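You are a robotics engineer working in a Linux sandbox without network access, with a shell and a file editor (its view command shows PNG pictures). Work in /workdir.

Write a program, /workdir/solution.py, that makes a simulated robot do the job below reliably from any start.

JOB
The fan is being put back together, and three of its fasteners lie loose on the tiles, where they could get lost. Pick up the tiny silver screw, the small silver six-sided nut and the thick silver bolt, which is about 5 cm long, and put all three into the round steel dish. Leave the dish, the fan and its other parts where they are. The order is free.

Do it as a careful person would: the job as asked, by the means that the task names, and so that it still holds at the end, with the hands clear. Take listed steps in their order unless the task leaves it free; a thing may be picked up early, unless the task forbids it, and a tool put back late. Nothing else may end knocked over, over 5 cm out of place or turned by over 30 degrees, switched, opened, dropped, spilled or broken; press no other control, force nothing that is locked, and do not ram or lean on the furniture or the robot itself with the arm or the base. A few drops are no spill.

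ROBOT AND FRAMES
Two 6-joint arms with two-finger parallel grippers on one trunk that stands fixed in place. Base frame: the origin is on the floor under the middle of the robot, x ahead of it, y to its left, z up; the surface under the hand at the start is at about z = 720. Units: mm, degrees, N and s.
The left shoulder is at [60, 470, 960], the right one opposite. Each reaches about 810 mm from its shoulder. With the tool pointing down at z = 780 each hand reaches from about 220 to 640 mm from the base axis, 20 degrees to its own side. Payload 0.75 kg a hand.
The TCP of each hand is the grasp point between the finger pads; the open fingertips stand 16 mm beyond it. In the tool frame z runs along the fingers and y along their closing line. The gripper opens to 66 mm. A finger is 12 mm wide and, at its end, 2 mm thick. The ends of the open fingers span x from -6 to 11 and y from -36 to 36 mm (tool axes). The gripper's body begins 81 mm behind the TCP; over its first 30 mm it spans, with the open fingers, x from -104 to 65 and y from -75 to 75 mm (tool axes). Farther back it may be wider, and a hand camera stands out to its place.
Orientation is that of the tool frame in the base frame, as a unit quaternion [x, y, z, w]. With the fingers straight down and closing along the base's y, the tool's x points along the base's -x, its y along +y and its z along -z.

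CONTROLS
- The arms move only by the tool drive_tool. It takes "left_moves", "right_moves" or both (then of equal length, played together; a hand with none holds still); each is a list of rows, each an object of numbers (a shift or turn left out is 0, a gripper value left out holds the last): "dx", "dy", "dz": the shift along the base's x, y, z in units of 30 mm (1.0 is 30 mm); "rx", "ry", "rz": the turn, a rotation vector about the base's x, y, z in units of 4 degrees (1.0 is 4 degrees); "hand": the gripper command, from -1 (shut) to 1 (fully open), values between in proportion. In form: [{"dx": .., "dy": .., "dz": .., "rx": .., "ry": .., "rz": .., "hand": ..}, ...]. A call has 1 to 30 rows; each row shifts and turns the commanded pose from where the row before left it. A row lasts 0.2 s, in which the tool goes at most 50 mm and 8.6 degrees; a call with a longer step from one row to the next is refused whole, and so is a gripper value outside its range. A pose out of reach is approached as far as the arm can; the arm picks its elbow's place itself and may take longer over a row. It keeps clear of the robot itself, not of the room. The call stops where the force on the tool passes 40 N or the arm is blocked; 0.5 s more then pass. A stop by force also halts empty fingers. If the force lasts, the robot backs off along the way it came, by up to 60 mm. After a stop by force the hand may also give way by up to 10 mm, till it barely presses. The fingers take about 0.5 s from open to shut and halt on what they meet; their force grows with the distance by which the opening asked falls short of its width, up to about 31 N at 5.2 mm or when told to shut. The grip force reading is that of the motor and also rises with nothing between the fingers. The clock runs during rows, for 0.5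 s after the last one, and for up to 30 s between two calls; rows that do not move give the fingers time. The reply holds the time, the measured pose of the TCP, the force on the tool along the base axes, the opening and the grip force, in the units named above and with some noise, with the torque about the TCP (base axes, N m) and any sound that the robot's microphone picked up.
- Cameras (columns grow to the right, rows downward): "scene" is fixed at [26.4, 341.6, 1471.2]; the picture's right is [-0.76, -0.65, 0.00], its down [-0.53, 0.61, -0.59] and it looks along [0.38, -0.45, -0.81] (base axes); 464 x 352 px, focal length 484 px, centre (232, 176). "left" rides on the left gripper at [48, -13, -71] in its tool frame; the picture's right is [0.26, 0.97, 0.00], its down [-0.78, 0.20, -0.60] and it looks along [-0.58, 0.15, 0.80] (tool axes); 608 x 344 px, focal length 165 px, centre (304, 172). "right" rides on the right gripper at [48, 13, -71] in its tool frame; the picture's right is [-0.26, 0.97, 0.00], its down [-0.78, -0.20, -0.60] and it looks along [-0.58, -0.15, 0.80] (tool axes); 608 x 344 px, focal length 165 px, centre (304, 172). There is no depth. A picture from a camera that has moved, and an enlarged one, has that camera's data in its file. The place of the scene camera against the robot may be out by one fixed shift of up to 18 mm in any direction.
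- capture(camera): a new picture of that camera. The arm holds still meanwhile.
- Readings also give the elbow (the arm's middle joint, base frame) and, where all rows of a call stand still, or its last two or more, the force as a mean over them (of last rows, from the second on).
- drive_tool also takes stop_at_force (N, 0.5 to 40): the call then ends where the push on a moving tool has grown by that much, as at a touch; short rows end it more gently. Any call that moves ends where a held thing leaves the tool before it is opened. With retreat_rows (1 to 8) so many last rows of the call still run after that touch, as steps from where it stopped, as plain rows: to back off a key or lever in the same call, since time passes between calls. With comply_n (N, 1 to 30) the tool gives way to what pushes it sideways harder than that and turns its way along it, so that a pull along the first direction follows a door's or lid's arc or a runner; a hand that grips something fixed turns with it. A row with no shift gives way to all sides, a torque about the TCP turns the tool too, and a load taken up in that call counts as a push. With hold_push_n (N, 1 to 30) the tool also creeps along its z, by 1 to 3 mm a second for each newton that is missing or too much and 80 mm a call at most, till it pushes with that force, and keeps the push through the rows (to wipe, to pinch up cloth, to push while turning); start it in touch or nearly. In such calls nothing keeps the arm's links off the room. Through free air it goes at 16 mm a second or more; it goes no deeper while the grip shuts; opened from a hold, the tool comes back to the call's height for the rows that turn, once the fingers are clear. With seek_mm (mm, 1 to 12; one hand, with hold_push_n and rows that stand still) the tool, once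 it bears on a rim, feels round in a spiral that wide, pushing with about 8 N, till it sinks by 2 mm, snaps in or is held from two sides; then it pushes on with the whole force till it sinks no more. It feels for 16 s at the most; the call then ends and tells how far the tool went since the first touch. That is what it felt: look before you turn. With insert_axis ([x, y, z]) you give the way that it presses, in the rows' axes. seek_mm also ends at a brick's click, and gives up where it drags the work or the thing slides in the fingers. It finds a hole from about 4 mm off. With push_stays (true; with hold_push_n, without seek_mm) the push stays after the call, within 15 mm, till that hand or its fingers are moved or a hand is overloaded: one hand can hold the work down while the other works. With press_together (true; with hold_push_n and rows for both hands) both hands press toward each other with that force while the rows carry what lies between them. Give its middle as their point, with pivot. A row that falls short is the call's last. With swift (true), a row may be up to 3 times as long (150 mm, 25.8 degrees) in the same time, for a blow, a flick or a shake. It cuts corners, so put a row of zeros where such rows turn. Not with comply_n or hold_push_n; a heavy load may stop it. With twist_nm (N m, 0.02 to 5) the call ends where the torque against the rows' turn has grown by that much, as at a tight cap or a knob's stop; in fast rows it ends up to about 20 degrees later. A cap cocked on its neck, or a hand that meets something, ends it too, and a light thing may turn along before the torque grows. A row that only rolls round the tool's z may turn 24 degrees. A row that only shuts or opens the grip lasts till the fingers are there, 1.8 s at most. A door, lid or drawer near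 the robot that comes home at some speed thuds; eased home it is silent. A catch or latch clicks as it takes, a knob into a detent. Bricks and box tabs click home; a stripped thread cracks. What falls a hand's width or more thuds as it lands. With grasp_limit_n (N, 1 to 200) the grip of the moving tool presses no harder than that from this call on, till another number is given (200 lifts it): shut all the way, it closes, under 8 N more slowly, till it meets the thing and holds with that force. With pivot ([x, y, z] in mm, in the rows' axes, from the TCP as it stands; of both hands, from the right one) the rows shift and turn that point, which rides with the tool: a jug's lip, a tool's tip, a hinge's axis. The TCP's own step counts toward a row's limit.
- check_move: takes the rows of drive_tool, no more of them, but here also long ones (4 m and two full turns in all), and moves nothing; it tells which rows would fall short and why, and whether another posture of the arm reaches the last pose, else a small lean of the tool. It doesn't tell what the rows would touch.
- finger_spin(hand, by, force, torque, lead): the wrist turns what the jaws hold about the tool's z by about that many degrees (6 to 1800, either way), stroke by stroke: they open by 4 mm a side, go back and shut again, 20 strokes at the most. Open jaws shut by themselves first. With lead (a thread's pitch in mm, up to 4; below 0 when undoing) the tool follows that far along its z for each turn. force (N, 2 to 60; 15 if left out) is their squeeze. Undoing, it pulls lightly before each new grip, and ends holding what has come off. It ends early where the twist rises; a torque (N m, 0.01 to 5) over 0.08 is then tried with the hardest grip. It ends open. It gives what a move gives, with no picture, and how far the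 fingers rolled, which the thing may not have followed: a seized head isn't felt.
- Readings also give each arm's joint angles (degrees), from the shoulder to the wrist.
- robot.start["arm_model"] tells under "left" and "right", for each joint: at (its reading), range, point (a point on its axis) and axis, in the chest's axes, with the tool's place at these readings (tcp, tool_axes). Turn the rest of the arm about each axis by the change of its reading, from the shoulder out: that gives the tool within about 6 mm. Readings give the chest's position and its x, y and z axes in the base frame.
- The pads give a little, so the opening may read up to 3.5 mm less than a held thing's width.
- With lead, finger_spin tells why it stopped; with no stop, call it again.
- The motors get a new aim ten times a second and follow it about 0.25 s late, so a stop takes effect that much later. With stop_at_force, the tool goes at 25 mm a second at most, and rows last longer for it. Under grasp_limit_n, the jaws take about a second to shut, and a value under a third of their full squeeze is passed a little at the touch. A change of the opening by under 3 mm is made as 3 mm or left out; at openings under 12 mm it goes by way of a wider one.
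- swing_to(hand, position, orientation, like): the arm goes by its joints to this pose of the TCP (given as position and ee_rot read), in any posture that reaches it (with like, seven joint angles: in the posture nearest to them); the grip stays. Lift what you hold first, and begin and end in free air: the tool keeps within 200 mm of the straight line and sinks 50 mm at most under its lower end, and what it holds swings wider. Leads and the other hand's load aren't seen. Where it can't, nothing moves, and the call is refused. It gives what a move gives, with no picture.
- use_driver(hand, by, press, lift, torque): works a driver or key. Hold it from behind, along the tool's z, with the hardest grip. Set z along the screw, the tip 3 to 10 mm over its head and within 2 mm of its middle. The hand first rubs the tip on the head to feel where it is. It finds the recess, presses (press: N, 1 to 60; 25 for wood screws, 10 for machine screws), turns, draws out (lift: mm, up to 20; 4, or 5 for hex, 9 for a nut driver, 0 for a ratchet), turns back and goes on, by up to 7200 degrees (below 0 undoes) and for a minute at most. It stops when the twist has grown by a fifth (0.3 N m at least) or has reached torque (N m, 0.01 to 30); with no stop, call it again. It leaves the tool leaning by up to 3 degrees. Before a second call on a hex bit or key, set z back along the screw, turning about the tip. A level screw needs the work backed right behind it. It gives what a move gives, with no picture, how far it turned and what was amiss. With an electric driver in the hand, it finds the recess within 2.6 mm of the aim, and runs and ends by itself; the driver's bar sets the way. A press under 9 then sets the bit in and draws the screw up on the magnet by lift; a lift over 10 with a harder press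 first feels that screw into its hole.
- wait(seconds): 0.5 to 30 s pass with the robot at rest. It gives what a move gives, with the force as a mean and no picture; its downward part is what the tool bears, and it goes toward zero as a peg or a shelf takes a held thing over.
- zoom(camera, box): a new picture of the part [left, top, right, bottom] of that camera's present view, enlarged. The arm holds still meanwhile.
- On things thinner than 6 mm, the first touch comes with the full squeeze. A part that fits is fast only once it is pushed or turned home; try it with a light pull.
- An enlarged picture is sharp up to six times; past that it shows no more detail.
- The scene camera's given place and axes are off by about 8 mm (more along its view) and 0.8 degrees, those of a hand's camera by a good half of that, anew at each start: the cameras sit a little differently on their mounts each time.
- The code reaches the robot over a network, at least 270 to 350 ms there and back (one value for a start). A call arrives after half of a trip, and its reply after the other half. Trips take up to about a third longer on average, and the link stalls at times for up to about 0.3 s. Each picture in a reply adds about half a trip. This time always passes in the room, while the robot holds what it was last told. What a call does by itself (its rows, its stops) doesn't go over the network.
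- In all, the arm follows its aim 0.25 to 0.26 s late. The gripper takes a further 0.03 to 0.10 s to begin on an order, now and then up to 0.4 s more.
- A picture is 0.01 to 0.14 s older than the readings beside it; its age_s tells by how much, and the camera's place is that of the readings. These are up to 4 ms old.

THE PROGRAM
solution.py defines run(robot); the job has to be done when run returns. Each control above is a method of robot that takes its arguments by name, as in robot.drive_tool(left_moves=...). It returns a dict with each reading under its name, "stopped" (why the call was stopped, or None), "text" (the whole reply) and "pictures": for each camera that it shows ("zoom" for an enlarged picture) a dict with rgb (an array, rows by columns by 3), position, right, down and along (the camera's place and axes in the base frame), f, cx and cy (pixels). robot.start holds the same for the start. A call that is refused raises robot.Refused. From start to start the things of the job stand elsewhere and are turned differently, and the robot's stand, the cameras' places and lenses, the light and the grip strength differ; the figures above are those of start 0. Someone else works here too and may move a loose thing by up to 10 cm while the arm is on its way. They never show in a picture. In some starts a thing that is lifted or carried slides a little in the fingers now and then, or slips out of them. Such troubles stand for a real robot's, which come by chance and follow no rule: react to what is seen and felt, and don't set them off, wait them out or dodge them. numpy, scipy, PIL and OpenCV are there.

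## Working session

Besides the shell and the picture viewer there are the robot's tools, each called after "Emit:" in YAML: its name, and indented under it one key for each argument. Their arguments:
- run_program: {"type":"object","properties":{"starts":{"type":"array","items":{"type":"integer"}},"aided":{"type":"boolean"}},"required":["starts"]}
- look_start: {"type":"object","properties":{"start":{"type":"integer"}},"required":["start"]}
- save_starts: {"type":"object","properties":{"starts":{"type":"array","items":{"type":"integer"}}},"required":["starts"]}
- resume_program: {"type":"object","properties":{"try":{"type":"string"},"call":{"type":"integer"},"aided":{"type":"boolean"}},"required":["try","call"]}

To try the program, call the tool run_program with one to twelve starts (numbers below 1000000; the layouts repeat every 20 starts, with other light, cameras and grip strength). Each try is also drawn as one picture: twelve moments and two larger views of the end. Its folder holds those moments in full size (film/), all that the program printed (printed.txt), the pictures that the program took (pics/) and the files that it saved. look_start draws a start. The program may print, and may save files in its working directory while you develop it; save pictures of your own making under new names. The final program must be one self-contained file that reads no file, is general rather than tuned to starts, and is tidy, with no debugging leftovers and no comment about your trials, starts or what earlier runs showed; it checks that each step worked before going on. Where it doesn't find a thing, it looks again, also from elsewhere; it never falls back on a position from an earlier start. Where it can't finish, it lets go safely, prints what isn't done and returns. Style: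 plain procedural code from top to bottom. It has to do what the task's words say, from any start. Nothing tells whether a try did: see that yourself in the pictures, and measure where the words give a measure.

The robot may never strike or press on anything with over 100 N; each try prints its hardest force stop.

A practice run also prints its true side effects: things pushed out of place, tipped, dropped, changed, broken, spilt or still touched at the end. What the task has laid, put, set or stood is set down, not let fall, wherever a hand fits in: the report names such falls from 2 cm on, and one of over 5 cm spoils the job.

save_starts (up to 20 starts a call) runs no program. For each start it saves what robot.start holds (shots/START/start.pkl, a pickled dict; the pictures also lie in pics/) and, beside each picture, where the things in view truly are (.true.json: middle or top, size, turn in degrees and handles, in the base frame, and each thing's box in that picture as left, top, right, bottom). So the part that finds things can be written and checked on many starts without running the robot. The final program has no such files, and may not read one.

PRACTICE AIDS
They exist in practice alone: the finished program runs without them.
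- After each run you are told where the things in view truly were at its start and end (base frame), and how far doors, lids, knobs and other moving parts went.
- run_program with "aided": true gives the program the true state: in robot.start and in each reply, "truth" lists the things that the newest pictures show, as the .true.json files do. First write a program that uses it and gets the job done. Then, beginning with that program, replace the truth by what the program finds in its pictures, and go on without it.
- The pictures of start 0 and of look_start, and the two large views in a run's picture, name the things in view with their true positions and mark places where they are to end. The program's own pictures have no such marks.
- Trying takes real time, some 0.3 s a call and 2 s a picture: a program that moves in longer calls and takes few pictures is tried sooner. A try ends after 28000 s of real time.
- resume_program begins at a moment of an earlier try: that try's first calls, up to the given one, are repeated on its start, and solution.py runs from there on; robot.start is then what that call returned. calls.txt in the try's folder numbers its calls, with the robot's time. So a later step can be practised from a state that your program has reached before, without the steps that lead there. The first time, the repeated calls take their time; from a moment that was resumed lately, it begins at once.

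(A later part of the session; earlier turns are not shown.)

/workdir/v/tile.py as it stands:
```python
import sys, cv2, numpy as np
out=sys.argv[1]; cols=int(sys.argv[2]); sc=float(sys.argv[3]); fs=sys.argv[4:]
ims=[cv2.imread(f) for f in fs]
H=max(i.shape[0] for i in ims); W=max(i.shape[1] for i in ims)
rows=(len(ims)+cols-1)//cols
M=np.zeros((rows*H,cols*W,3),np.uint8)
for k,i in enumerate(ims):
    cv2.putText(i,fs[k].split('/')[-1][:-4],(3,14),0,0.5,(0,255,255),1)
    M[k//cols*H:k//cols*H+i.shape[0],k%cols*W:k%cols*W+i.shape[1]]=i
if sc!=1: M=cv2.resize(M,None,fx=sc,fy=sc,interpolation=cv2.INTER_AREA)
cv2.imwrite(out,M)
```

Emit:
run_program:
  starts: [0]
  aided: true

```text
start 0: the program ran to its end; ended at 78 s after 81 calls; force stops 1, the hardest at 40 N; side effects: plate screw is still touched; picture: runs/004_start0/film.png
truly, at the start (base frame, mm): steel parts dish middle [381.0, 12.0, 741.0], turned -136.0 degrees; pivot nut middle [376.0, 225.0, 723.0], turned -20.0 degrees; pivot bolt middle [413.0, -150.0, 725.0], turned -90.0 degrees; speed knob middle [626.0, 50.0, 737.0], turned -50.0 degrees
truly, at the end (base frame, mm): plate screw middle [450.0, 162.0, 773.0], turned -83.0 degrees; steel parts dish middle [381.0, 12.0, 741.0], turned -136.0 degrees; pivot nut middle [376.0, 225.0, 723.0], turned -20.0 degrees; pivot bolt middle [413.0, -150.0, 725.0], turned -90.0 degrees; speed knob middle [626.0, 50.0, 737.0], turned -50.0 degrees; cross-head screwdriver middle [775.0, -144.0, 733.0], turned 93.0 degrees; front guard middle [843.0, 129.0, 930.0], turned 18.0 degrees; fan rotor middle [865.0, 128.0, 899.0], turned to 0.0 degrees (shut 0.0, open 360.0)
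truly, parts that move: fan rotor turns from 0 (shut) to 360 (open) degrees: 0 at the start, 0 to 0 on the way, 0 at the end
 740.1] [0.002, 1.0, 0.004, -0.003] [-8.4, 7.5, 5.3] 26.0 0.2 None
down 52.6 [455. 160. 734.] [451.5, 163.1, 737.8] [0.002, 1.0, 0.004, -0.002] [-7.3, 5.4, 5.6] 26.0 0.1 None
down 53.7 [455. 160. 731.] [451.3, 163.3, 735.8] [0.002, 1.0, 0.004, -0.002] [-10.8, 7.2, 9.1] 26.2 0.7 None
down 55.3 [455. 160. 728.] [451.4, 163.1, 735.8] [0.001, 1.0, 0.004, -0.002] [-12.3, 8.7, 12.4] 26.4 1.3 None
down 56.4 [455. 160. 725.] [451.5, 163.0, 735.8] [0.001, 1.0, 0.004, -0.002] [-15.0, 11.3, 18.5] 26.6 2.8 None
down 57.4 [455. 160. 722.] [451.6, 162.8, 735.7] [0.001, 1.0, 0.004, -0.002] [-17.2, 13.8, 22.8] 27.1 3.2 None
down 59.0 [455. 160. 719.] [451.8, 162.5, 735.6] [0.001, 1.0, 0.004, -0.002] [-22.2, 16.4, 26.9] 27.5 4.2 None
down 60.2 [455. 160. 716.] [451.5, 162.9, 735.5] [-0.001, 1.0, 0.005, -0.002] [6.3, -5.3, 3.4] 26.6 1.7 stopped in row 1 (left hand): the force on the tool passed its limit at 40 N (the readings are from after the stop); the commanded pose is now the measured one
g 62.0 [455. 160. 716.] [451.1, 163.0, 736.0] [-0.002, 1.0, 0.004, -0.003] [-1.7, 2.5, 1.1] 5.5 31.1 None
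up 63.6 [455. 160. 719.] [450.9, 163.2, 736.0] [-0.001, 1.0, 0.004, -0.003] [-2.9, 2.4, -1.0] 5.5 30.6 None
up 64.7 [455. 160. 722.] [450.1, 163.5, 736.2] [-0.001, 1.0, 0.007, -0.006] [-1.9, 1.3, -4.0] 5.5 31.3 None
up 65.8 [455. 160. 725.] [449.1, 164.6, 736.2] [-0.001, 1.0, 0.009, -0.01] [0.7, -0.2, -5.0] 5.5 31.1 None
up 66.9 [455. 160. 728.] [448.8, 164.8, 736.5] [-0.001, 1.0, 0.01, -0.011] [8.5, -6.5, -8.5] 5.5 30.8 None
up 67.9 [455. 160. 731.] [447.8, 165.7, 736.8] [-0.001, 1.0, 0.011, -0.013] [6.2, -4.3, -9.1] 5.5 31.0 None
up 69.0 [455. 160. 734.] [448.0, 165.3, 739.8] [-0.001, 1.0, 0.011, -0.012] [5.8, -5.1, -9.4] 5.5 31.2 None
up 70.0 [455. 160. 737.] [448.2, 164.9, 743.4] [-0.001, 1.0, 0.01, -0.011] [10.3, -8.2, -10.2] 5.5 30.6 None
up 71.2 [455. 160. 740.] [448.5, 165.0, 747.0] [-0.001, 1.0, 0.011, -0.01] [12.1, -9.1, -9.6] 5.5 31.0 None
up 72.2 [455. 160. 743.] [448.1, 165.1, 749.2] [-0.001, 1.0, 0.011, -0.012] [7.7, -5.1, -9.7] 5.5 31.2 None
up 73.3 [455. 160. 746.] [448.1, 165.0, 752.1] [-0.001, 1.0, 0.011, -0.012] [7.5, -6.7, -9.7] 5.5 31.0 None
up 74.4 [455. 160. 749.] [447.8, 165.0, 754.8] [-0.001, 1.0, 0.011, -0.012] [6.6, -4.1, -9.6] 5.5 31.5 None
up 75.5 [455. 160. 752.] [447.9, 165.2, 757.5] [-0.001, 1.0, 0.011, -0.012] [6.1, -4.7, -9.2] 5.5 30.5 None
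mv 77.2 [455. 160. 782.] [446.5, 165.9, 785.9] [-0.001, 1.0, 0.013, -0.015] [-2.9, 1.1, -9.1] 5.5 31.3 None
```

```bash
cd /workdir; cat runs/004_start0/printed.txt; ls runs/004_start0/pics/*.png | xargs -n1 basename | tr '\n' ' '
```

```text
start 0.0 [ 363.9  206.6 1030. ] [363.9, 206.6, 1030.0] [0.001, 1.0, 0.004, -0.004] [1.0, -0.3, -0.4] 66.0 0.0 None
mv 2.5 [455. 160. 770.] [449.1, 166.3, 772.5] [0.001, 1.0, 0.006, -0.008] [-14.9, 11.5, 4.3] 66.0 0.1 None
g 3.8 [455. 160. 770.] [451.2, 165.0, 771.2] [0.002, 1.0, 0.004, -0.003] [-7.2, 5.8, 4.2] 26.0 0.1 None
w 5.7 [455. 160. 770.] [451.4, 164.9, 771.2] [0.002, 1.0, 0.004, -0.003] [-6.4, 5.6, 4.4] 26.0 0.0 None
w 7.5 [455. 160. 770.] [451.6, 164.7, 771.1] [0.002, 1.0, 0.004, -0.003] [-5.2, 4.0, 3.8] 26.0 0.0 None
w 9.4 [455. 160. 770.] [451.7, 164.6, 771.0] [0.002, 1.0, 0.004, -0.003] [-3.6, 3.5, 3.8] 26.0 0.0 None
w 11.3 [455. 160. 770.] [451.6, 164.8, 770.7] [0.002, 1.0, 0.004, -0.003] [-4.7, 3.9, 3.5] 26.0 0.0 None
mv 12.9 [457. 160. 770.] [451.7, 164.6, 770.7] [0.002, 1.0, 0.004, -0.003] [-15.9, 11.8, 3.2] 26.0 0.1 None
mv 14.5 [459. 160. 770.] [453.9, 163.3, 771.0] [0.002, 1.0, 0.004, -0.002] [-16.6, 12.8, 3.4] 26.0 0.0 None
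mv 16.1 [461. 160. 770.] [455.5, 163.5, 771.3] [0.001, 1.0, 0.004, -0.002] [-18.1, 12.6, 2.2] 26.0 0.2 None
mv 17.7 [463. 160. 770.] [458.0, 162.9, 770.9] [0.001, 1.0, 0.004, -0.003] [-17.2, 12.4, 3.3] 26.0 0.0 None
mv 19.3 [461. 160. 770.] [458.3, 162.8, 771.0] [0.001, 1.0, 0.004, -0.003] [-3.7, 1.8, 3.5] 26.0 0.0 None
mv 20.9 [459. 160. 770.] [458.2, 162.5, 770.7] [0.001, 1.0, 0.004, -0.002] [7.5, -5.0, 3.3] 26.0 0.1 None
mv 22.5 [457. 160. 770.] [454.9, 164.2, 767.4] [0.002, 1.0, 0.006, -0.004] [10.4, -7.0, 1.5] 26.0 0.0 None
mv 24.1 [455. 160. 770.] [451.8, 164.7, 764.8] [0.001, 1.0, 0.007, -0.006] [11.1, -9.5, -0.6] 26.0 0.0 None
mv 25.7 [455. 162. 770.] [450.8, 165.5, 763.5] [0.001, 1.0, 0.008, -0.007] [12.0, -9.7, -1.5] 26.0 0.1 None
mv 27.3 [455. 164. 770.] [449.1, 166.7, 761.7] [0.001, 1.0, 0.009, -0.008] [12.6, -9.7, -2.2] 26.0 0.1 None
mv 28.9 [455. 166. 770.] [448.5, 168.1, 761.0] [0.001, 1.0, 0.009, -0.01] [13.4, -11.8, -3.5] 26.0 0.1 None
mv 30.5 [455. 168. 770.] [448.5, 170.4, 759.6] [0.001, 1.0, 0.01, -0.011] [14.8, -11.3, -3.4] 26.0 0.2 None
mv 32.1 [455. 166. 770.] [448.4, 170.6, 759.6] [0.001, 1.0, 0.01, -0.011] [5.7, -5.2, -4.2] 26.0 0.0 None
mv 33.7 [455. 164. 770.] [448.5, 170.5, 759.8] [0.001, 1.0, 0.01, -0.011] [-7.5, 7.3, -3.2] 26.0 0.1 None
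mv 35.3 [455. 162. 770.] [448.2, 168.6, 761.4] [0.001, 1.0, 0.009, -0.01] [-11.0, 8.1, -1.9] 26.0 0.1 None
mv 36.9 [455. 160. 770.] [448.8, 166.4, 763.3] [0.001, 1.0, 0.009, -0.009] [-10.4, 9.6, -0.9] 26.0 0.1 None
down 38.5 [455. 160. 767.] [449.0, 165.5, 763.7] [0.001, 1.0, 0.009, -0.008] [-11.4, 8.9, 2.8] 26.0 0.2 None
down 40.2 [455. 160. 764.] [450.2, 164.5, 763.8] [0.002, 1.0, 0.007, -0.005] [-11.2, 10.7, 3.2] 26.0 0.0 None
down 41.2 [455. 160. 761.] [451.5, 163.5, 764.1] [0.002, 1.0, 0.004, -0.003] [-6.0, 4.6, 4.8] 26.0 0.0 None
down 42.3 [455. 160. 758.] [451.7, 163.2, 762.9] [0.002, 1.0, 0.004, -0.002] [-5.4, 5.0, 4.5] 26.0 0.2 None
down 44.0 [455. 160. 755.] [451.6, 163.4, 759.8] [0.002, 1.0, 0.004, -0.003] [-6.6, 6.9, 5.0] 26.0 0.0 None
down 45.0 [455. 160. 752.] [451.8, 163.2, 756.4] [0.002, 1.0, 0.004, -0.002] [-7.1, 5.8, 3.5] 26.0 0.2 None
down 46.1 [455. 160. 749.] [452.4, 162.6, 754.1] [0.002, 1.0, 0.003, 0.0] [-2.9, 1.5, 5.4] 26.0 0.0 None
down 47.7 [455. 160. 746.] [451.6, 163.2, 749.2] [0.002, 1.0, 0.004, -0.003] [-6.1, 5.6, 5.0] 26.0 0.0 None
down 48.8 [455. 160. 743.] [451.5, 163.5, 745.6] [0.002, 1.0, 0.004, -0.003] [-8.3, 6.4, 4.9] 26.0 0.0 None
down 49.9 [455. 160. 740.] [451.8, 162.9, 743.6] [0.002, 1.0, 0.004, -0.002] [-5.5, 2.9, 6.6] 26.0 0.0 None
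down 51.5 [455. 160. 737.] [451.2, 163.4, 740.1] [0.002, 1.0, 0.004, -0.003] [-8.4, 7.5, 5.3] 26.0 0.2 None
down 52.6 [455. 160. 734.] [451.5, 163.1, 737.8] [0.002, 1.0, 0.004, -0.002] [-7.3, 5.4, 5.6] 26.0 0.1 None
down 53.7 [455. 160. 731.] [451.3, 163.3, 735.8] [0.002, 1.0, 0.004, -0.002] [-10.8, 7.2, 9.1] 26.2 0.7 None
down 55.3 [455. 160. 728.] [451.4, 163.1, 735.8] [0.001, 1.0, 0.004, -0.002] [-12.3, 8.7, 12.4] 26.4 1.3 None
down 56.4 [455. 160. 725.] [451.5, 163.0, 735.8] [0.001, 1.0, 0.004, -0.002] [-15.0, 11.3, 18.5] 26.6 2.8 None
down 57.4 [455. 160. 722.] [451.6, 162.8, 735.7] [0.001, 1.0, 0.004, -0.002] [-17.2, 13.8, 22.8] 27.1 3.2 None
down 59.0 [455. 160. 719.] [451.8, 162.5, 735.6] [0.001, 1.0, 0.004, -0.002] [-22.2, 16.4, 26.9] 27.5 4.2 None
down 60.2 [455. 160. 716.] [451.5, 162.9, 735.5] [-0.001, 1.0, 0.005, -0.002] [6.3, -5.3, 3.4] 26.6 1.7 stopped in row 1 (left hand): the force on the tool passed its limit at 40 N (the readings are from after the stop); the commanded pose is now the measured one
g 62.0 [455. 160. 716.] [451.1, 163.0, 736.0] [-0.002, 1.0, 0.004, -0.003] [-1.7, 2.5, 1.1] 5.5 31.1 None
up 63.6 [455. 160. 719.] [450.9, 163.2, 736.0] [-0.001, 1.0, 0.004, -0.003] [-2.9, 2.4, -1.0] 5.5 30.6 None
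up 64.7 [455. 160. 722.] [450.1, 163.5, 736.2] [-0.001, 1.0, 0.007, -0.006] [-1.9, 1.3, -4.0] 5.5 31.3 None
up 65.8 [455. 160. 725.] [449.1, 164.6, 736.2] [-0.001, 1.0, 0.009, -0.01] [0.7, -0.2, -5.0] 5.5 31.1 None
up 66.9 [455. 160. 728.] [448.8, 164.8, 736.5] [-0.001, 1.0, 0.01, -0.011] [8.5, -6.5, -8.5] 5.5 30.8 None
up 67.9 [455. 160. 731.] [447.8, 165.7, 736.8] [-0.001, 1.0, 0.011, -0.013] [6.2, -4.3, -9.1] 5.5 31.0 None
up 69.0 [455. 160. 734.] [448.0, 165.3, 739.8] [-0.001, 1.0, 0.011, -0.012] [5.8, -5.1, -9.4] 5.5 31.2 None
up 70.0 [455. 160. 737.] [448.2, 164.9, 743.4] [-0.001, 1.0, 0.01, -0.011] [10.3, -8.2, -10.2] 5.5 30.6 None
up 71.2 [455. 160. 740.] [448.5, 165.0, 747.0] [-0.001, 1.0, 0.011, -0.01] [12.1, -9.1, -9.6] 5.5 31.0 None
up 72.2 [455. 160. 743.] [448.1, 165.1, 749.2] [-0.001, 1.0, 0.011, -0.012] [7.7, -5.1, -9.7] 5.5 31.2 None
up 73.3 [455. 160. 746.] [448.1, 165.0, 752.1] [-0.001, 1.0, 0.011, -0.012] [7.5, -6.7, -9.7] 5.5 31.0 None
up 74.4 [455. 160. 749.] [447.8, 165.0, 754.8] [-0.001, 1.0, 0.011, -0.012] [6.6, -4.1, -9.6] 5.5 31.5 None
up 75.5 [455. 160. 752.] [447.9, 165.2, 757.5] [-0.001, 1.0, 0.011, -0.012] [6.1, -4.7, -9.2] 5.5 30.5 None
mv 77.2 [455. 160. 782.] [446.5, 165.9, 785.9] [-0.001, 1.0, 0.013, -0.015] [-2.9, 1.1, -9.1] 5.5 31.3 None
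000_left.png 000_right.png 000_scene.png 009_zoom.png 011_zoom.png 013_zoom.png 015_zoom.png 018_zoom.png 020_zoom.png 022_zoom.png 025_zoom.png 027_zoom.png 029_zoom.png 031_zoom.png 034_zoom.png 036_zoom.png 038_zoom.png 041_zoom.png 043_zoom.png 045_zoom.png 047_zoom.png 052_zoom.png 057_zoom.png 062_zoom.png 066_zoom.png 071_zoom.png 074_zoom.png 077_zoom.png 092_zoom.png 095_zoom.png 
```

```bash
cd /workdir/runs/004_start0/pics; python3 ../../../v/tile.py /workdir/v/a.png 3 1 009_zoom.png 062_zoom.png 066_zoom.png 074_zoom.png 077_zoom.png 095_zoom.png
```

```text
(no output)
```

View /workdir/v/a.png

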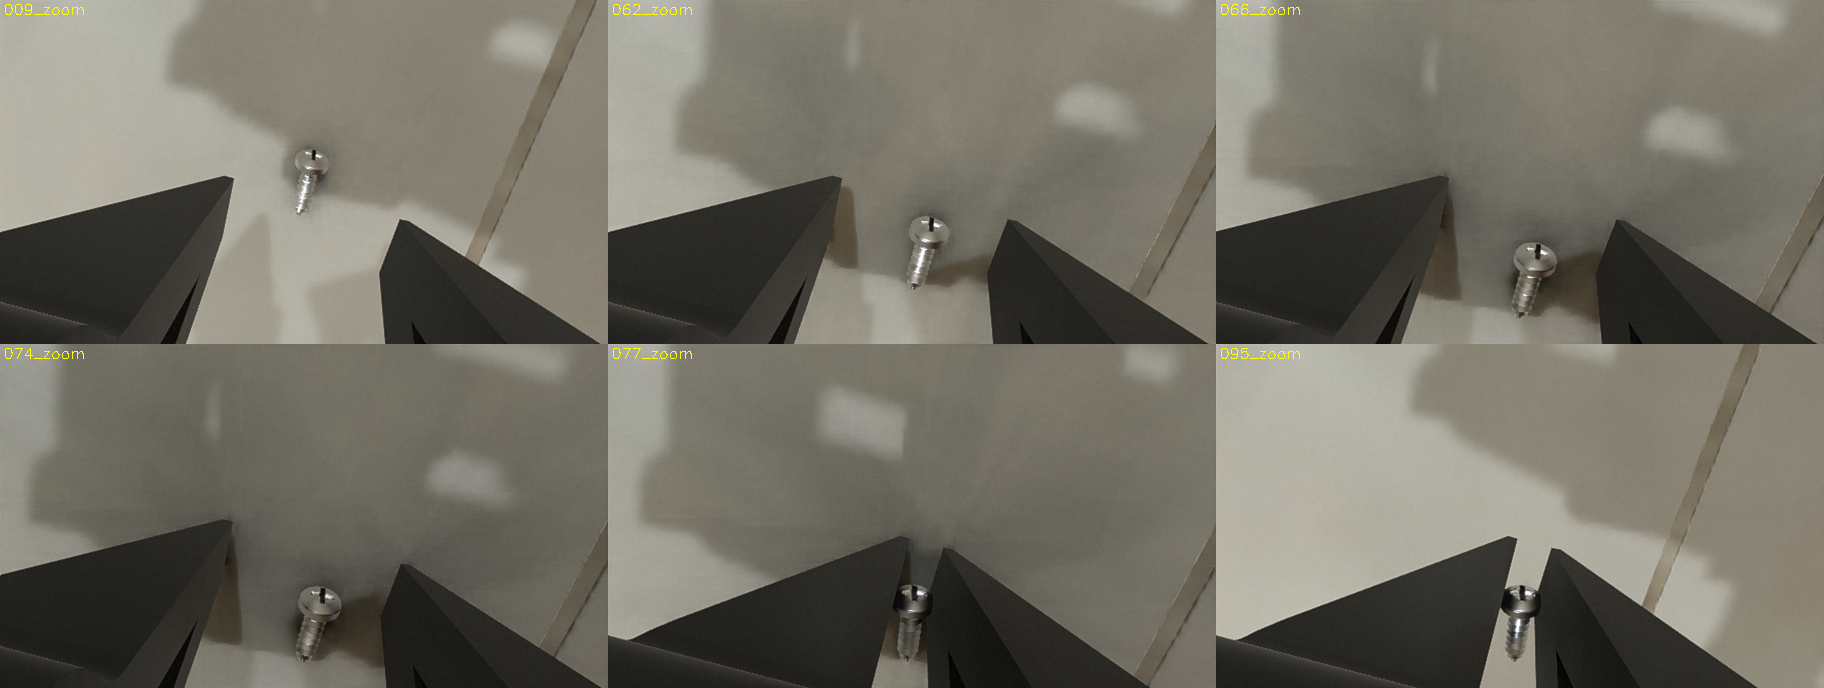

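View /workdir/runs/004_start0/film.png

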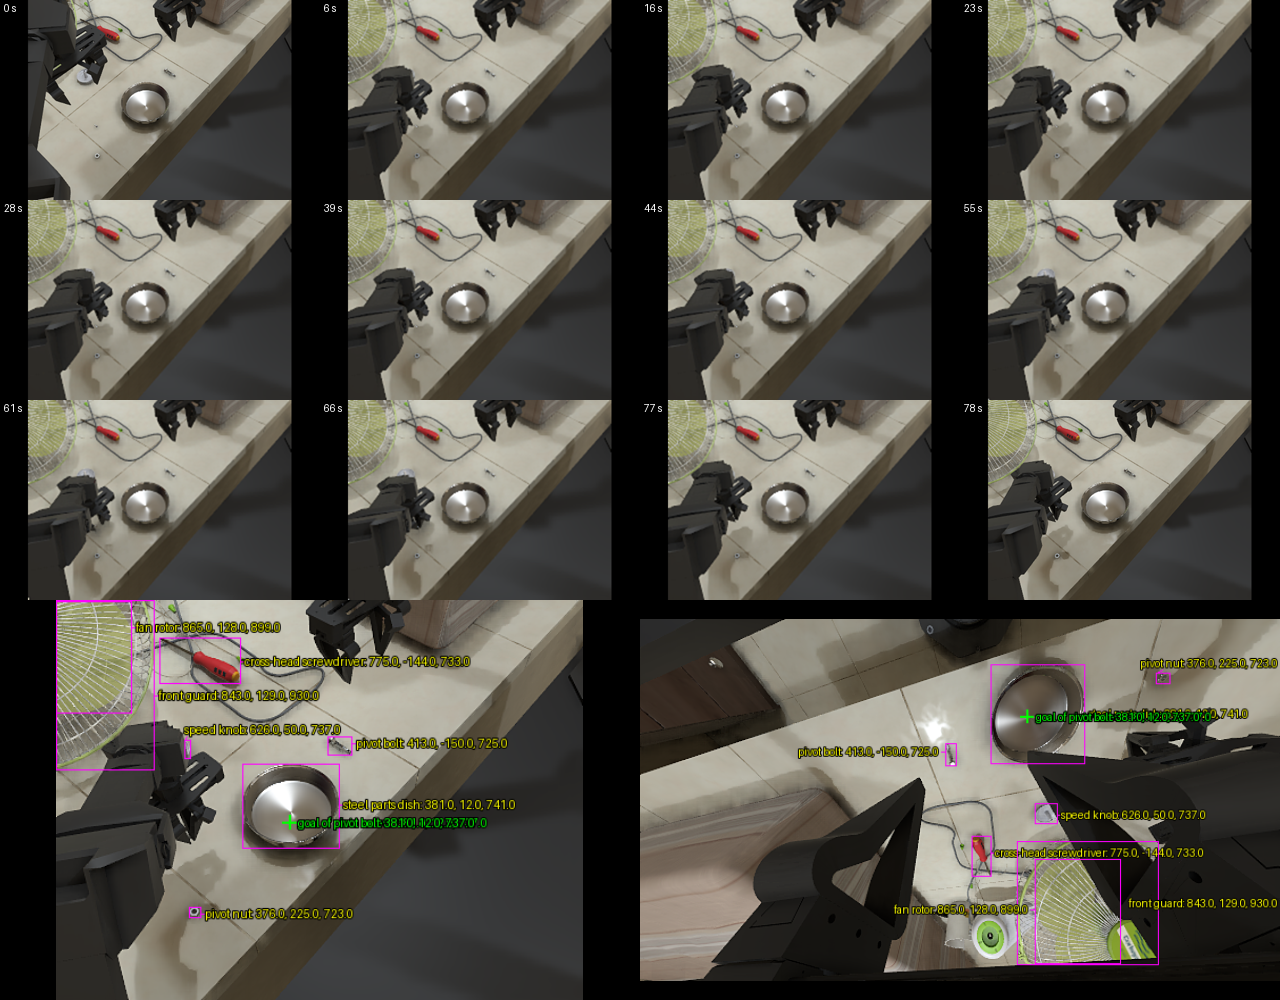

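```bash
cd /workdir; cat > xlib.py <<'E'
import numpy as np, pickle
from scipy.spatial.transform import Rotation as Rot
DOWN=Rot.from_quat([0,1,0,0])
def proj(p,P):
    d=np.asarray(P,float)-p['position']; z=d@p['along']
    return np.stack([p['cx']+p['f']*(d@p['right'])/z,p['cy']+p['f']*(d@p['down'])/z],-1)
class X:
    def __init__(s,robot):
        s.r=robot; s.st=robot.start; s.last=s.st; s.log=[dict(tag='start',rep=s.st,state=s.st)]
        s.aim={h:[np.array(s.st[h+'_position']),Rot.from_quat(s.st[h+'_ee_rot'])] for h in('left','right')}
    def pos(s,h): return np.array(s.last[h+'_position'])
    def go(s,h,pts,R=None,gap=None,speed=40,still=0,**k):
        pts=np.atleast_2d(np.array(pts,float)); rows=[]
        for p in pts:
            p0,R0=s.aim[h]; R1=R0 if R is None else R
            rv=(R1*R0.inv()).as_rotvec(degrees=True); d=p-p0
            n=max(1,int(np.ceil(max(np.linalg.norm(d)/speed,np.linalg.norm(rv)/8))))
            row=dict(zip(('dx','dy','dz','rx','ry','rz'),map(float,np.r_[d/30/n,rv/4/n])))
            if gap is not None: row['hand']=gap/33-1
            rows+=[row]*n; s.aim[h]=[p,R1]
        rows+=[{}]*still
        for i in range(0,len(rows),30):
            s.last=r=s.r.drive_tool(**{h+'_moves':rows[i:i+30]},**k)
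            if r['stopped']:
                print('STOP',r['stopped']); s.aim[h]=[s.pos(h),Rot.from_quat(r[h+'_ee_rot'])]; break
        s.log.append(dict(tag='move',hand=h,aim=s.aim[h][0].copy(),aimq=s.aim[h][1].as_quat(),rep=r,state=r))
        return r
    def pic(s,tag,cam,box=None,**k):
        r=s.r.capture(camera=cam) if box is None else s.r.zoom(camera=cam,box=list(box))
        s.log.append(dict(tag=tag,cam=cam,pic=list(r['pictures'].values())[0],truth=r.get('truth'),state={a:b for a,b in s.last.items() if a not in('pictures','truth')},**k))
        return s.log[-1]['pic']
    def save(s): pickle.dump(s.log,open('log.pkl','wb'))
def att(yaw=0,lean=0):
    return Rot.from_euler('z',yaw,degrees=True)*Rot.from_euler('y',-lean,degrees=True)*DOWN
E
cat > solution.py <<'E'
import sys; sys.path.insert(0,'/workdir')
from xlib import *
def run(robot):
    x=X(robot); sc=robot.start['pictures']['scene']
    x.go('right',[300,-300,1000])
    T=np.array([470,150,900.])
    v=T-sc['position']; v/=np.linalg.norm(v)
    z=np.array([1,-0.3,0.]); z-=v*(z@v); z/=np.linalg.norm(z)
    for name,xa in (('front',v),('side',np.cross(v,z))):
        R=Rot.from_matrix(np.stack([xa,np.cross(z,xa),z],1))
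        x.go('left',T,R,gap=30,still=3)
        print(x.last['left_position'],x.last['left_ee_rot'],R.as_quat())
        u,w=proj(sc,T-50*z)
        x.pic(name,'scene',[int(u-93),int(w-70),int(u+93),int(w+70)])
    x.save()
E
```

```text
(no output)
```

Emit:
run_program:
  starts: [0]
  aided: true

```text
start 0: the program ran to its end; ended at 9 s after 5 calls; force stops 0; side effects: none; picture: runs/005_start0/film.png
truly, at the start (base frame, mm): steel parts dish middle [381.0, 12.0, 741.0], turned -136.0 degrees; pivot nut middle [376.0, 225.0, 723.0], turned -20.0 degrees; pivot bolt middle [413.0, -150.0, 725.0], turned -90.0 degrees; speed knob middle [626.0, 50.0, 737.0], turned -50.0 degrees
truly, at the end (base frame, mm): steel parts dish middle [381.0, 12.0, 741.0], turned -136.0 degrees; pivot nut middle [376.0, 225.0, 723.0], turned -20.0 degrees; pivot bolt middle [413.0, -150.0, 725.0], turned -90.0 degrees; speed knob middle [626.0, 50.0, 737.0], turned -50.0 degrees; front guard middle [843.0, 129.0, 930.0], turned 18.0 degrees; fan rotor middle [865.0, 128.0, 899.0], turned to 0.0 degrees (shut 0.0, open 360.0); cross-head screwdriver middle [775.0, -144.0, 733.0], turned 93.0 degrees
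truly, parts that move: fan rotor turns from 0 (shut) to 360 (open) degrees: 0 at the start, 0 to 0 on the way, 0 at the end
[467.6, 150.7, 902.2] [0.025, 0.426, -0.154, 0.891] [ 0.01758564  0.42482592 -0.15187804  0.89227055]
[468.0, 150.0, 902.3] [0.023, 0.425, -0.157, 0.891] [ 0.28796236 -0.31283222  0.73832455 -0.52353657]
```

```bash
cd /workdir; python3 -c "
import pickle
L=pickle.load(open('runs/005_start0/log.pkl','rb'))
for e in L:
    if e['tag']=='move': print(e['rep']['text'][:700]); print([k for k in e['rep'] if not k.startswith(('left_','right_'))]); print('--')
" | tail -42; cd runs/005_start0/pics; python3 ../../../v/tile.py /workdir/v/a.png 2 1 *zoom.png
```

```text
--
time: 6.8
left_position: [467.6, 150.7, 902.2]
left_ee_rot: [0.025, 0.426, -0.154, 0.891]
left_ft_force: [-7.4, 7.8, 11.6]
left_mean force: [-7.53, 7.51, 11.0]
left_ft_torque: [0.12, 0.44, 0.0]
left_finger_gap: 29.9
left_grip_force: 0.1
left_joint angles: [47.8, 59.7, 0.0, 101.9, -151.2, 113.8, 175.1]
left_elbow: [253.8, 256.0, 1060.1]
right_position: [298.7, -298.5, 1002.6]
right_ee_rot: [0.0, 1.0, -0.003, -0.008]
right_ft_force: [8.0, 6.8, 1.2]
right_mean force: [7.82, 6.45, 2.29]
right_ft_torque: [-0.23, 0.21, 0.0]
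right_finger_gap: 66.0
right_grip_force: 0.1
right_joint angles: [35.5, -10.5, 0.0, 112.7, 0.3, 78.7, 35.5]
right_elbow: [63.1, -467.9, 1266.0]
left joints allow a turn about t
['stopped', 'text', 'time', "left joints allow a turn about the tool's z of", 'chest position', 'chest axes', 'truth', 'pictures']
--
time: 8.4
left_position: [468.0, 150.0, 902.3]
left_ee_rot: [0.023, 0.425, -0.157, 0.891]
left_ft_force: [-8.2, 6.7, 11.6]
left_ft_torque: [0.12, 0.29, 0.08]
left_finger_gap: 29.9
left_grip_force: 0.1
left_joint angles: [47.8, 59.8, 0.0, 101.7, -151.4, 113.8, 175.4]
left_elbow: [254.0, 255.7, 1059.2]
left hand out of reach, approached as far as the arm can: row 1 (row 1: joint 6 at its end (1 is at the shoulder); short by 2.0 mm and 7.0 degrees)
right_position: [298.6, -298.6, 1002.6]
right_ee_rot: [0.0, 1.0, -0.003, -0.008]
right_ft_force: [7.2, 5.5, 0.8]
right_ft_torque: [-0.22, 0.17, -0.03]
right_finger_gap: 66.0
right_grip_force: 0.1
right_joint angles: [35.5, -10.5, 0.0, 112.8, 0.3, 78.
['stopped', 'text', 'time', 'left hand out of reach, approached as far as the arm can', "left joints allow a turn about the tool's z of", 'chest position', 'chest axes', 'truth', 'pictures']
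--
```

View /workdir/v/a.png

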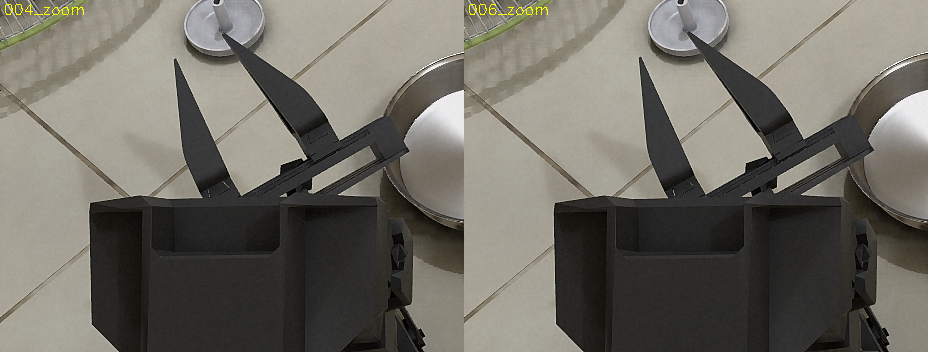

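```bash
cd /workdir; cat > solution.py <<'E'
import sys; sys.path.insert(0,'/workdir')
from xlib import *
BOX=[229,85,379,170]
def run(robot):
    x=X(robot); T={t['name']:np.array(t['centre']) for t in robot.start['truth']}
    T['plate screw']=T['pivot bolt']+[42,310,-3]
    x.log[0]['T']=T
    for h,sg in (('left',1),('right',-1)):
        x.go(h,[350,sg*200,980],att(),gap=66,still=2)
        x.pic('calib',h,[229,100,379,185])
        x.pic('wide',h)
        x.pic('survey',h,[203,5,406,120])
        x.go(h,[430,sg*200,980],att(0,20),still=2)
        x.pic('survey',h,[203,5,406,120])
    for name,h in (('pivot nut','left'),('plate screw','left'),('pivot bolt','right')):
        P=T[name]; sg=1 if h=='left' else -1
        lean=float(np.clip((P[0]-450)/4,0,20)); R=att(0,lean); z=R.apply([0,0,1])
        def tcp(height): return np.r_[P[:2],720+height]-16*z
        x.go(h,tcp(200),R,gap=30)
        for height in (110,50,18):
            if height<50 and np.linalg.norm((P-T['steel parts dish'])[:2])<125: continue
            x.go(h,tcp(height-5),R,still=2)
            x.pic('close',h,[229,70,379,155] if height>60 else BOX,name=name,height=height)
        x.go(h,tcp(150),R)
        if name!='pivot nut':
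            D=T['steel parts dish']; S=np.array([60,sg*470]); d=D[:2]-S; yaw=np.degrees(np.arctan2(d[1],d[0]))
            lean=float(np.degrees(np.arcsin(np.clip((np.linalg.norm(d)-550)/216,0,1))))
            R=att(yaw,lean); z=R.apply([0,0,1])
            for height in (150,65):
                x.go(h,np.r_[D[:2],720+height]-16*z,R,gap=8,still=2)
                x.pic('dish',h,height=height)
                x.pic('dishz',h,[152,20,456,192],height=height)
            x.go(h,np.r_[D[:2],720+200]-16*z,R)
            x.go(h,[330,sg*300,980],att())
    x.save()
E
```

```text
(no output)
```

Emit:
run_program:
  starts: [1,2,3,4,5,6,7,12,13,15]
  aided: true

```text
start 1: the program ran to its end; ended at 61 s after 52 calls; force stops 0; side effects: none; picture: runs/006_start1/film.png
truly, at the start (base frame, mm): steel parts dish middle [372.0, -25.0, 741.0], turned 85.0 degrees; pivot nut middle [464.0, 184.0, 723.0], turned 173.0 degrees; pivot bolt middle [413.0, -150.0, 725.0], turned -90.0 degrees
truly, at the end (base frame, mm): steel parts dish middle [372.0, -25.0, 741.0], turned 85.0 degrees; pivot nut middle [464.0, 184.0, 723.0], turned 173.0 degrees; pivot bolt middle [413.0, -150.0, 725.0], turned -90.0 degrees
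truly, parts that move: fan rotor turns from 0 (shut) to 360 (open) degrees: 0 at the start, 0 to 0 on the way, 0 at the end

start 2: the program ran to its end; ended at 65 s after 52 calls; force stops 0; side effects: none; picture: runs/006_start2/film.png
truly, at the start (base frame, mm): steel parts dish middle [310.0, -10.0, 741.0], turned -108.0 degrees; pivot nut middle [529.0, 360.0, 723.0], turned 6.0 degrees; pivot bolt middle [363.0, -150.0, 725.0], turned -90.0 degrees; speed knob middle [576.0, 50.0, 737.0], turned -50.0 degrees; cross-head screwdriver middle [725.0, -144.0, 733.0], turned 93.0 degrees; mains cord middle [700.0, -180.0, 731.0]
truly, at the end (base frame, mm): plate screw middle [405.0, 160.0, 722.0], turned -90.0 degrees; steel parts dish middle [310.0, -10.0, 741.0], turned -108.0 degrees; pivot nut middle [529.0, 360.0, 723.0], turned 6.0 degrees; pivot bolt middle [363.0, -150.0, 725.0], turned -90.0 degrees; speed knob middle [576.0, 50.0, 737.0], turned -50.0 degrees; cross-head screwdriver middle [725.0, -144.0, 733.0], turned 93.0 degrees
truly, parts that move: fan rotor turns from 0 (shut) to 360 (open) degrees: 0 at the start, 0 to 0 on the way, 0 at the end

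start 3: the program ran to its end; ended at 61 s after 52 calls; force stops 0; side effects: none; picture: runs/006_start3/film.png
truly, at the start (base frame, mm): steel parts dish middle [317.0, -15.0, 741.0], turned -10.0 degrees; pivot nut middle [451.0, 186.0, 723.0], turned 98.0 degrees; pivot bolt middle [363.0, -150.0, 725.0], turned -90.0 degrees; speed knob middle [576.0, 50.0, 737.0], turned -50.0 degrees; cross-head screwdriver middle [725.0, -144.0, 733.0], turned 93.0 degrees; mains cord middle [700.0, -180.0, 731.0]; front guard middle [793.0, 129.0, 930.0], turned 18.0 degrees
truly, at the end (base frame, mm): plate screw middle [405.0, 160.0, 722.0], turned -90.0 degrees; steel parts dish middle [317.0, -15.0, 741.0], turned -10.0 degrees; pivot nut middle [434.0, 122.0, 723.0], turned 118.0 degrees; pivot bolt middle [363.0, -150.0, 725.0], turned -90.0 degrees; speed knob middle [576.0, 50.0, 737.0], turned -50.0 degrees; cross-head screwdriver middle [725.0, -144.0, 733.0], turned 93.0 degrees
truly, parts that move: fan rotor turns from 0 (shut) to 360 (open) degrees: 0 at the start, 0 to 0 on the way, 0 at the end

start 4: the program ran to its end; ended at 64 s after 50 calls; force stops 0; side effects: none; picture: runs/006_start4/film.png
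truly, at the start (base frame, mm): steel parts dish middle [373.0, -6.0, 741.0], turned -180.0 degrees; pivot nut middle [505.0, 237.0, 723.0], turned -1.0 degrees; pivot bolt middle [413.0, -100.0, 725.0], turned -90.0 degrees; speed knob middle [626.0, 100.0, 737.0], turned -50.0 degrees
truly, at the end (base frame, mm): steel parts dish middle [373.0, -6.0, 741.0], turned -180.0 degrees; pivot nut middle [505.0, 237.0, 723.0], turned -1.0 degrees; pivot bolt middle [413.0, -100.0, 725.0], turned -90.0 degrees; speed knob middle [626.0, 100.0, 737.0], turned -50.0 degrees
truly, parts that move: fan rotor turns from 0 (shut) to 360 (open) degrees: 0 at the start, 0 to 0 on the way, 0 at the end

start 5: the program ran to its end; ended at 63 s after 52 calls; force stops 0; side effects: none; picture: runs/006_start5/film.png
truly, at the start (base frame, mm): steel parts dish middle [422.0, 1.0, 741.0], turned 82.0 degrees; pivot nut middle [523.0, 314.0, 723.0], turned -27.0 degrees; pivot bolt middle [413.0, -150.0, 725.0], turned -90.0 degrees; speed knob middle [626.0, 50.0, 737.0], turned -50.0 degrees
truly, at the end (base frame, mm): steel parts dish middle [422.0, 1.0, 741.0], turned 82.0 degrees; pivot nut middle [588.0, 265.0, 723.0], turned -34.0 degrees; pivot bolt middle [413.0, -150.0, 725.0], turned -90.0 degrees
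truly, parts that move: fan rotor turns from 0 (shut) to 360 (open) degrees: 0 at the start, 0 to 0 on the way, 0 at the end

start 6: the program ran to its end; ended at 61 s after 50 calls; force stops 0; side effects: none; picture: runs/006_start6/film.png
truly, at the start (base frame, mm): steel parts dish middle [353.0, -27.0, 741.0], turned 158.0 degrees; pivot nut middle [395.0, 371.0, 723.0], turned -30.0 degrees; pivot bolt middle [363.0, -150.0, 725.0], turned -90.0 degrees; speed knob middle [576.0, 50.0, 737.0], turned -50.0 degrees; front guard middle [793.0, 129.0, 930.0], turned 18.0 degrees
truly, at the end (base frame, mm): steel parts dish middle [353.0, -27.0, 741.0], turned 158.0 degrees; pivot nut middle [316.0, 367.0, 723.0], turned -28.0 degrees; pivot bolt middle [363.0, -150.0, 725.0], turned -90.0 degrees; speed knob middle [576.0, 50.0, 737.0], turned -50.0 degrees; cross-head screwdriver middle [725.0, -144.0, 733.0], turned 93.0 degrees
truly, parts that move: fan rotor turns from 0 (shut) to 360 (open) degrees: 0 at the start, 0 to 0 on the way, 0 at the end

start 7: the program ran to its end; ended at 62 s after 52 calls; force stops 0; side effects: none; picture: runs/006_start7/film.png
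truly, at the start (base frame, mm): steel parts dish middle [386.0, -75.0, 741.0], turned 16.0 degrees; pivot nut middle [434.0, 168.0, 723.0], turned 100.0 degrees; pivot bolt middle [413.0, -200.0, 725.0], turned -90.0 degrees
truly, at the end (base frame, mm): steel parts dish middle [386.0, -75.0, 741.0], turned 16.0 degrees; pivot nut middle [434.0, 168.0, 723.0], turned 100.0 degrees; pivot bolt middle [413.0, -200.0, 725.0], turned -90.0 degrees
truly, parts that move: fan rotor turns from 0 (shut) to 360 (open) degrees: 0 at the start, 0 to 0 on the way, 0 at the end

start 12: the program ran to its end; ended at 62 s after 52 calls; force stops 0; side effects: none; picture: runs/006_start12/film.png
truly, at the start (base frame, mm): plate screw middle [405.0, 110.0, 722.0], turned -90.0 degrees; steel parts dish middle [324.0, -28.0, 741.0], turned 31.0 degrees; pivot nut middle [518.0, 153.0, 723.0], turned -79.0 degrees; pivot bolt middle [363.0, -200.0, 725.0], turned -90.0 degrees; speed knob middle [576.0, 0.0, 737.0], turned -50.0 degrees; cross-head screwdriver middle [725.0, -194.0, 733.0], turned 93.0 degrees; mains cord middle [700.0, -230.0, 731.0]
truly, at the end (base frame, mm): plate screw middle [405.0, 110.0, 722.0], turned -90.0 degrees; steel parts dish middle [324.0, -28.0, 741.0], turned 31.0 degrees; pivot nut middle [518.0, 153.0, 723.0], turned -79.0 degrees; pivot bolt middle [363.0, -200.0, 725.0], turned -90.0 degrees; cross-head screwdriver middle [725.0, -194.0, 733.0], turned 93.0 degrees; mains cord middle [700.0, -230.0, 731.0]
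truly, parts that move: fan rotor turns from 0 (shut) to 360 (open) degrees: 0 at the start, 0 to 0 on the way, 0 at the end; swivel neck turns from -40 (shut) to 40 (open) degrees: -24.6 at the start, -24.6 to -24.6 on the way, -24.6 at the end

start 13: the program ran to its end; ended at 66 s after 52 calls; force stops 0; side effects: none; picture: runs/006_start13/film.png
truly, at the start (base frame, mm): steel parts dish middle [314.0, 15.0, 741.0], turned -148.0 degrees; pivot nut middle [314.0, 265.0, 723.0], turned -73.0 degrees; pivot bolt middle [363.0, -150.0, 725.0], turned -90.0 degrees; speed knob middle [576.0, 50.0, 737.0], turned -50.0 degrees; cross-head screwdriver middle [725.0, -144.0, 733.0], turned 93.0 degrees
truly, at the end (base frame, mm): plate screw middle [405.0, 160.0, 722.0], turned -90.0 degrees; steel parts dish middle [314.0, 15.0, 741.0], turned -148.0 degrees; pivot nut middle [314.0, 265.0, 723.0], turned -73.0 degrees; pivot bolt middle [363.0, -150.0, 725.0], turned -90.0 degrees; speed knob middle [576.0, 50.0, 737.0], turned -50.0 degrees
truly, parts that move: fan rotor turns from 0 (shut) to 360 (open) degrees: 0 at the start, 0 to 0 on the way, 0 at the end

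start 15: the program ran to its end; ended at 63 s after 52 calls; force stops 0; side effects: none; picture: runs/006_start15/film.png
truly, at the start (base frame, mm): steel parts dish middle [320.0, 4.0, 741.0], turned -112.0 degrees; pivot nut middle [382.0, 127.0, 723.0], turned -25.0 degrees; pivot bolt middle [363.0, -150.0, 725.0], turned -90.0 degrees; cross-head screwdriver middle [725.0, -144.0, 733.0], turned 93.0 degrees; mains cord middle [700.0, -180.0, 731.0]
truly, at the end (base frame, mm): plate screw middle [405.0, 160.0, 722.0], turned -90.0 degrees; steel parts dish middle [320.0, 4.0, 741.0], turned -112.0 degrees; pivot nut middle [382.0, 127.0, 723.0], turned -25.0 degrees; pivot bolt middle [363.0, -150.0, 725.0], turned -90.0 degrees; speed knob middle [576.0, 50.0, 737.0], turned -50.0 degrees
truly, parts that move: fan rotor turns from 0 (shut) to 360 (open) degrees: 0 at the start, 0 to 0 on the way, 0 at the end
```

```bash
cd /workdir; cat > v/ds.py <<'E'
import pickle, glob, numpy as np, cv2, os
def load(pat):
    out=[]
    for d in sorted(glob.glob('/workdir/runs/'+pat), key=lambda s:(s.split('/')[-1].split('_')[0],int(s.split('start')[-1]))):
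        if os.path.exists(d+'/log.pkl'): out.append((d.split('/')[-1],pickle.load(open(d+'/log.pkl','rb'))))
    return out
def tile(ims,cols,out='/workdir/v/a.png',sc=1,labels=None):
    ims=[np.ascontiguousarray(cv2.resize(i,None,fx=sc,fy=sc,interpolation=cv2.INTER_AREA)) for i in ims]
    H=max(i.shape[0] for i in ims); W=max(i.shape[1] for i in ims)
    M=np.zeros(((len(ims)+cols-1)//cols*H,cols*W,3),np.uint8)
    for k,i in enumerate(ims):
        if i.ndim==2: i=cv2.cvtColor(i,cv2.COLOR_GRAY2RGB)
        if labels: cv2.putText(i,str(labels[k]),(2,11),0,0.38,(255,255,0),1)
        M[k//cols*H:k//cols*H+i.shape[0],k%cols*W:k%cols*W+i.shape[1]]=i
    cv2.imwrite(out,M[:,:,::-1])
E
cd v; python3 -c "
from ds import *
D=load('006_*')
ims=[];lb=[]
for n,L in D:
    if n.split('start')[1] in ('1','4','12','15','2','6'):
        for e in L:
            if e['tag']=='survey': ims.append(e['pic']['rgb']); lb.append(n)
tile(ims,4,sc=0.75,labels=lb)
ims=[];lb=[]
for n,L in D:
    for nm in ('pivot nut','plate screw','pivot bolt'):
      for h in (110,50,18):
        e=[e for e in L if e['tag']=='close' and e['name']==nm and e['height']==h]
        ims.append(e[0]['pic']['rgb'][40:300,170:470] if e else np.zeros((260,300,3),np.uint8)); lb.append(n[9:])
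tile(ims,9,out='b.png',sc=0.7,labels=lb)
"
```

```text
(no output)
```

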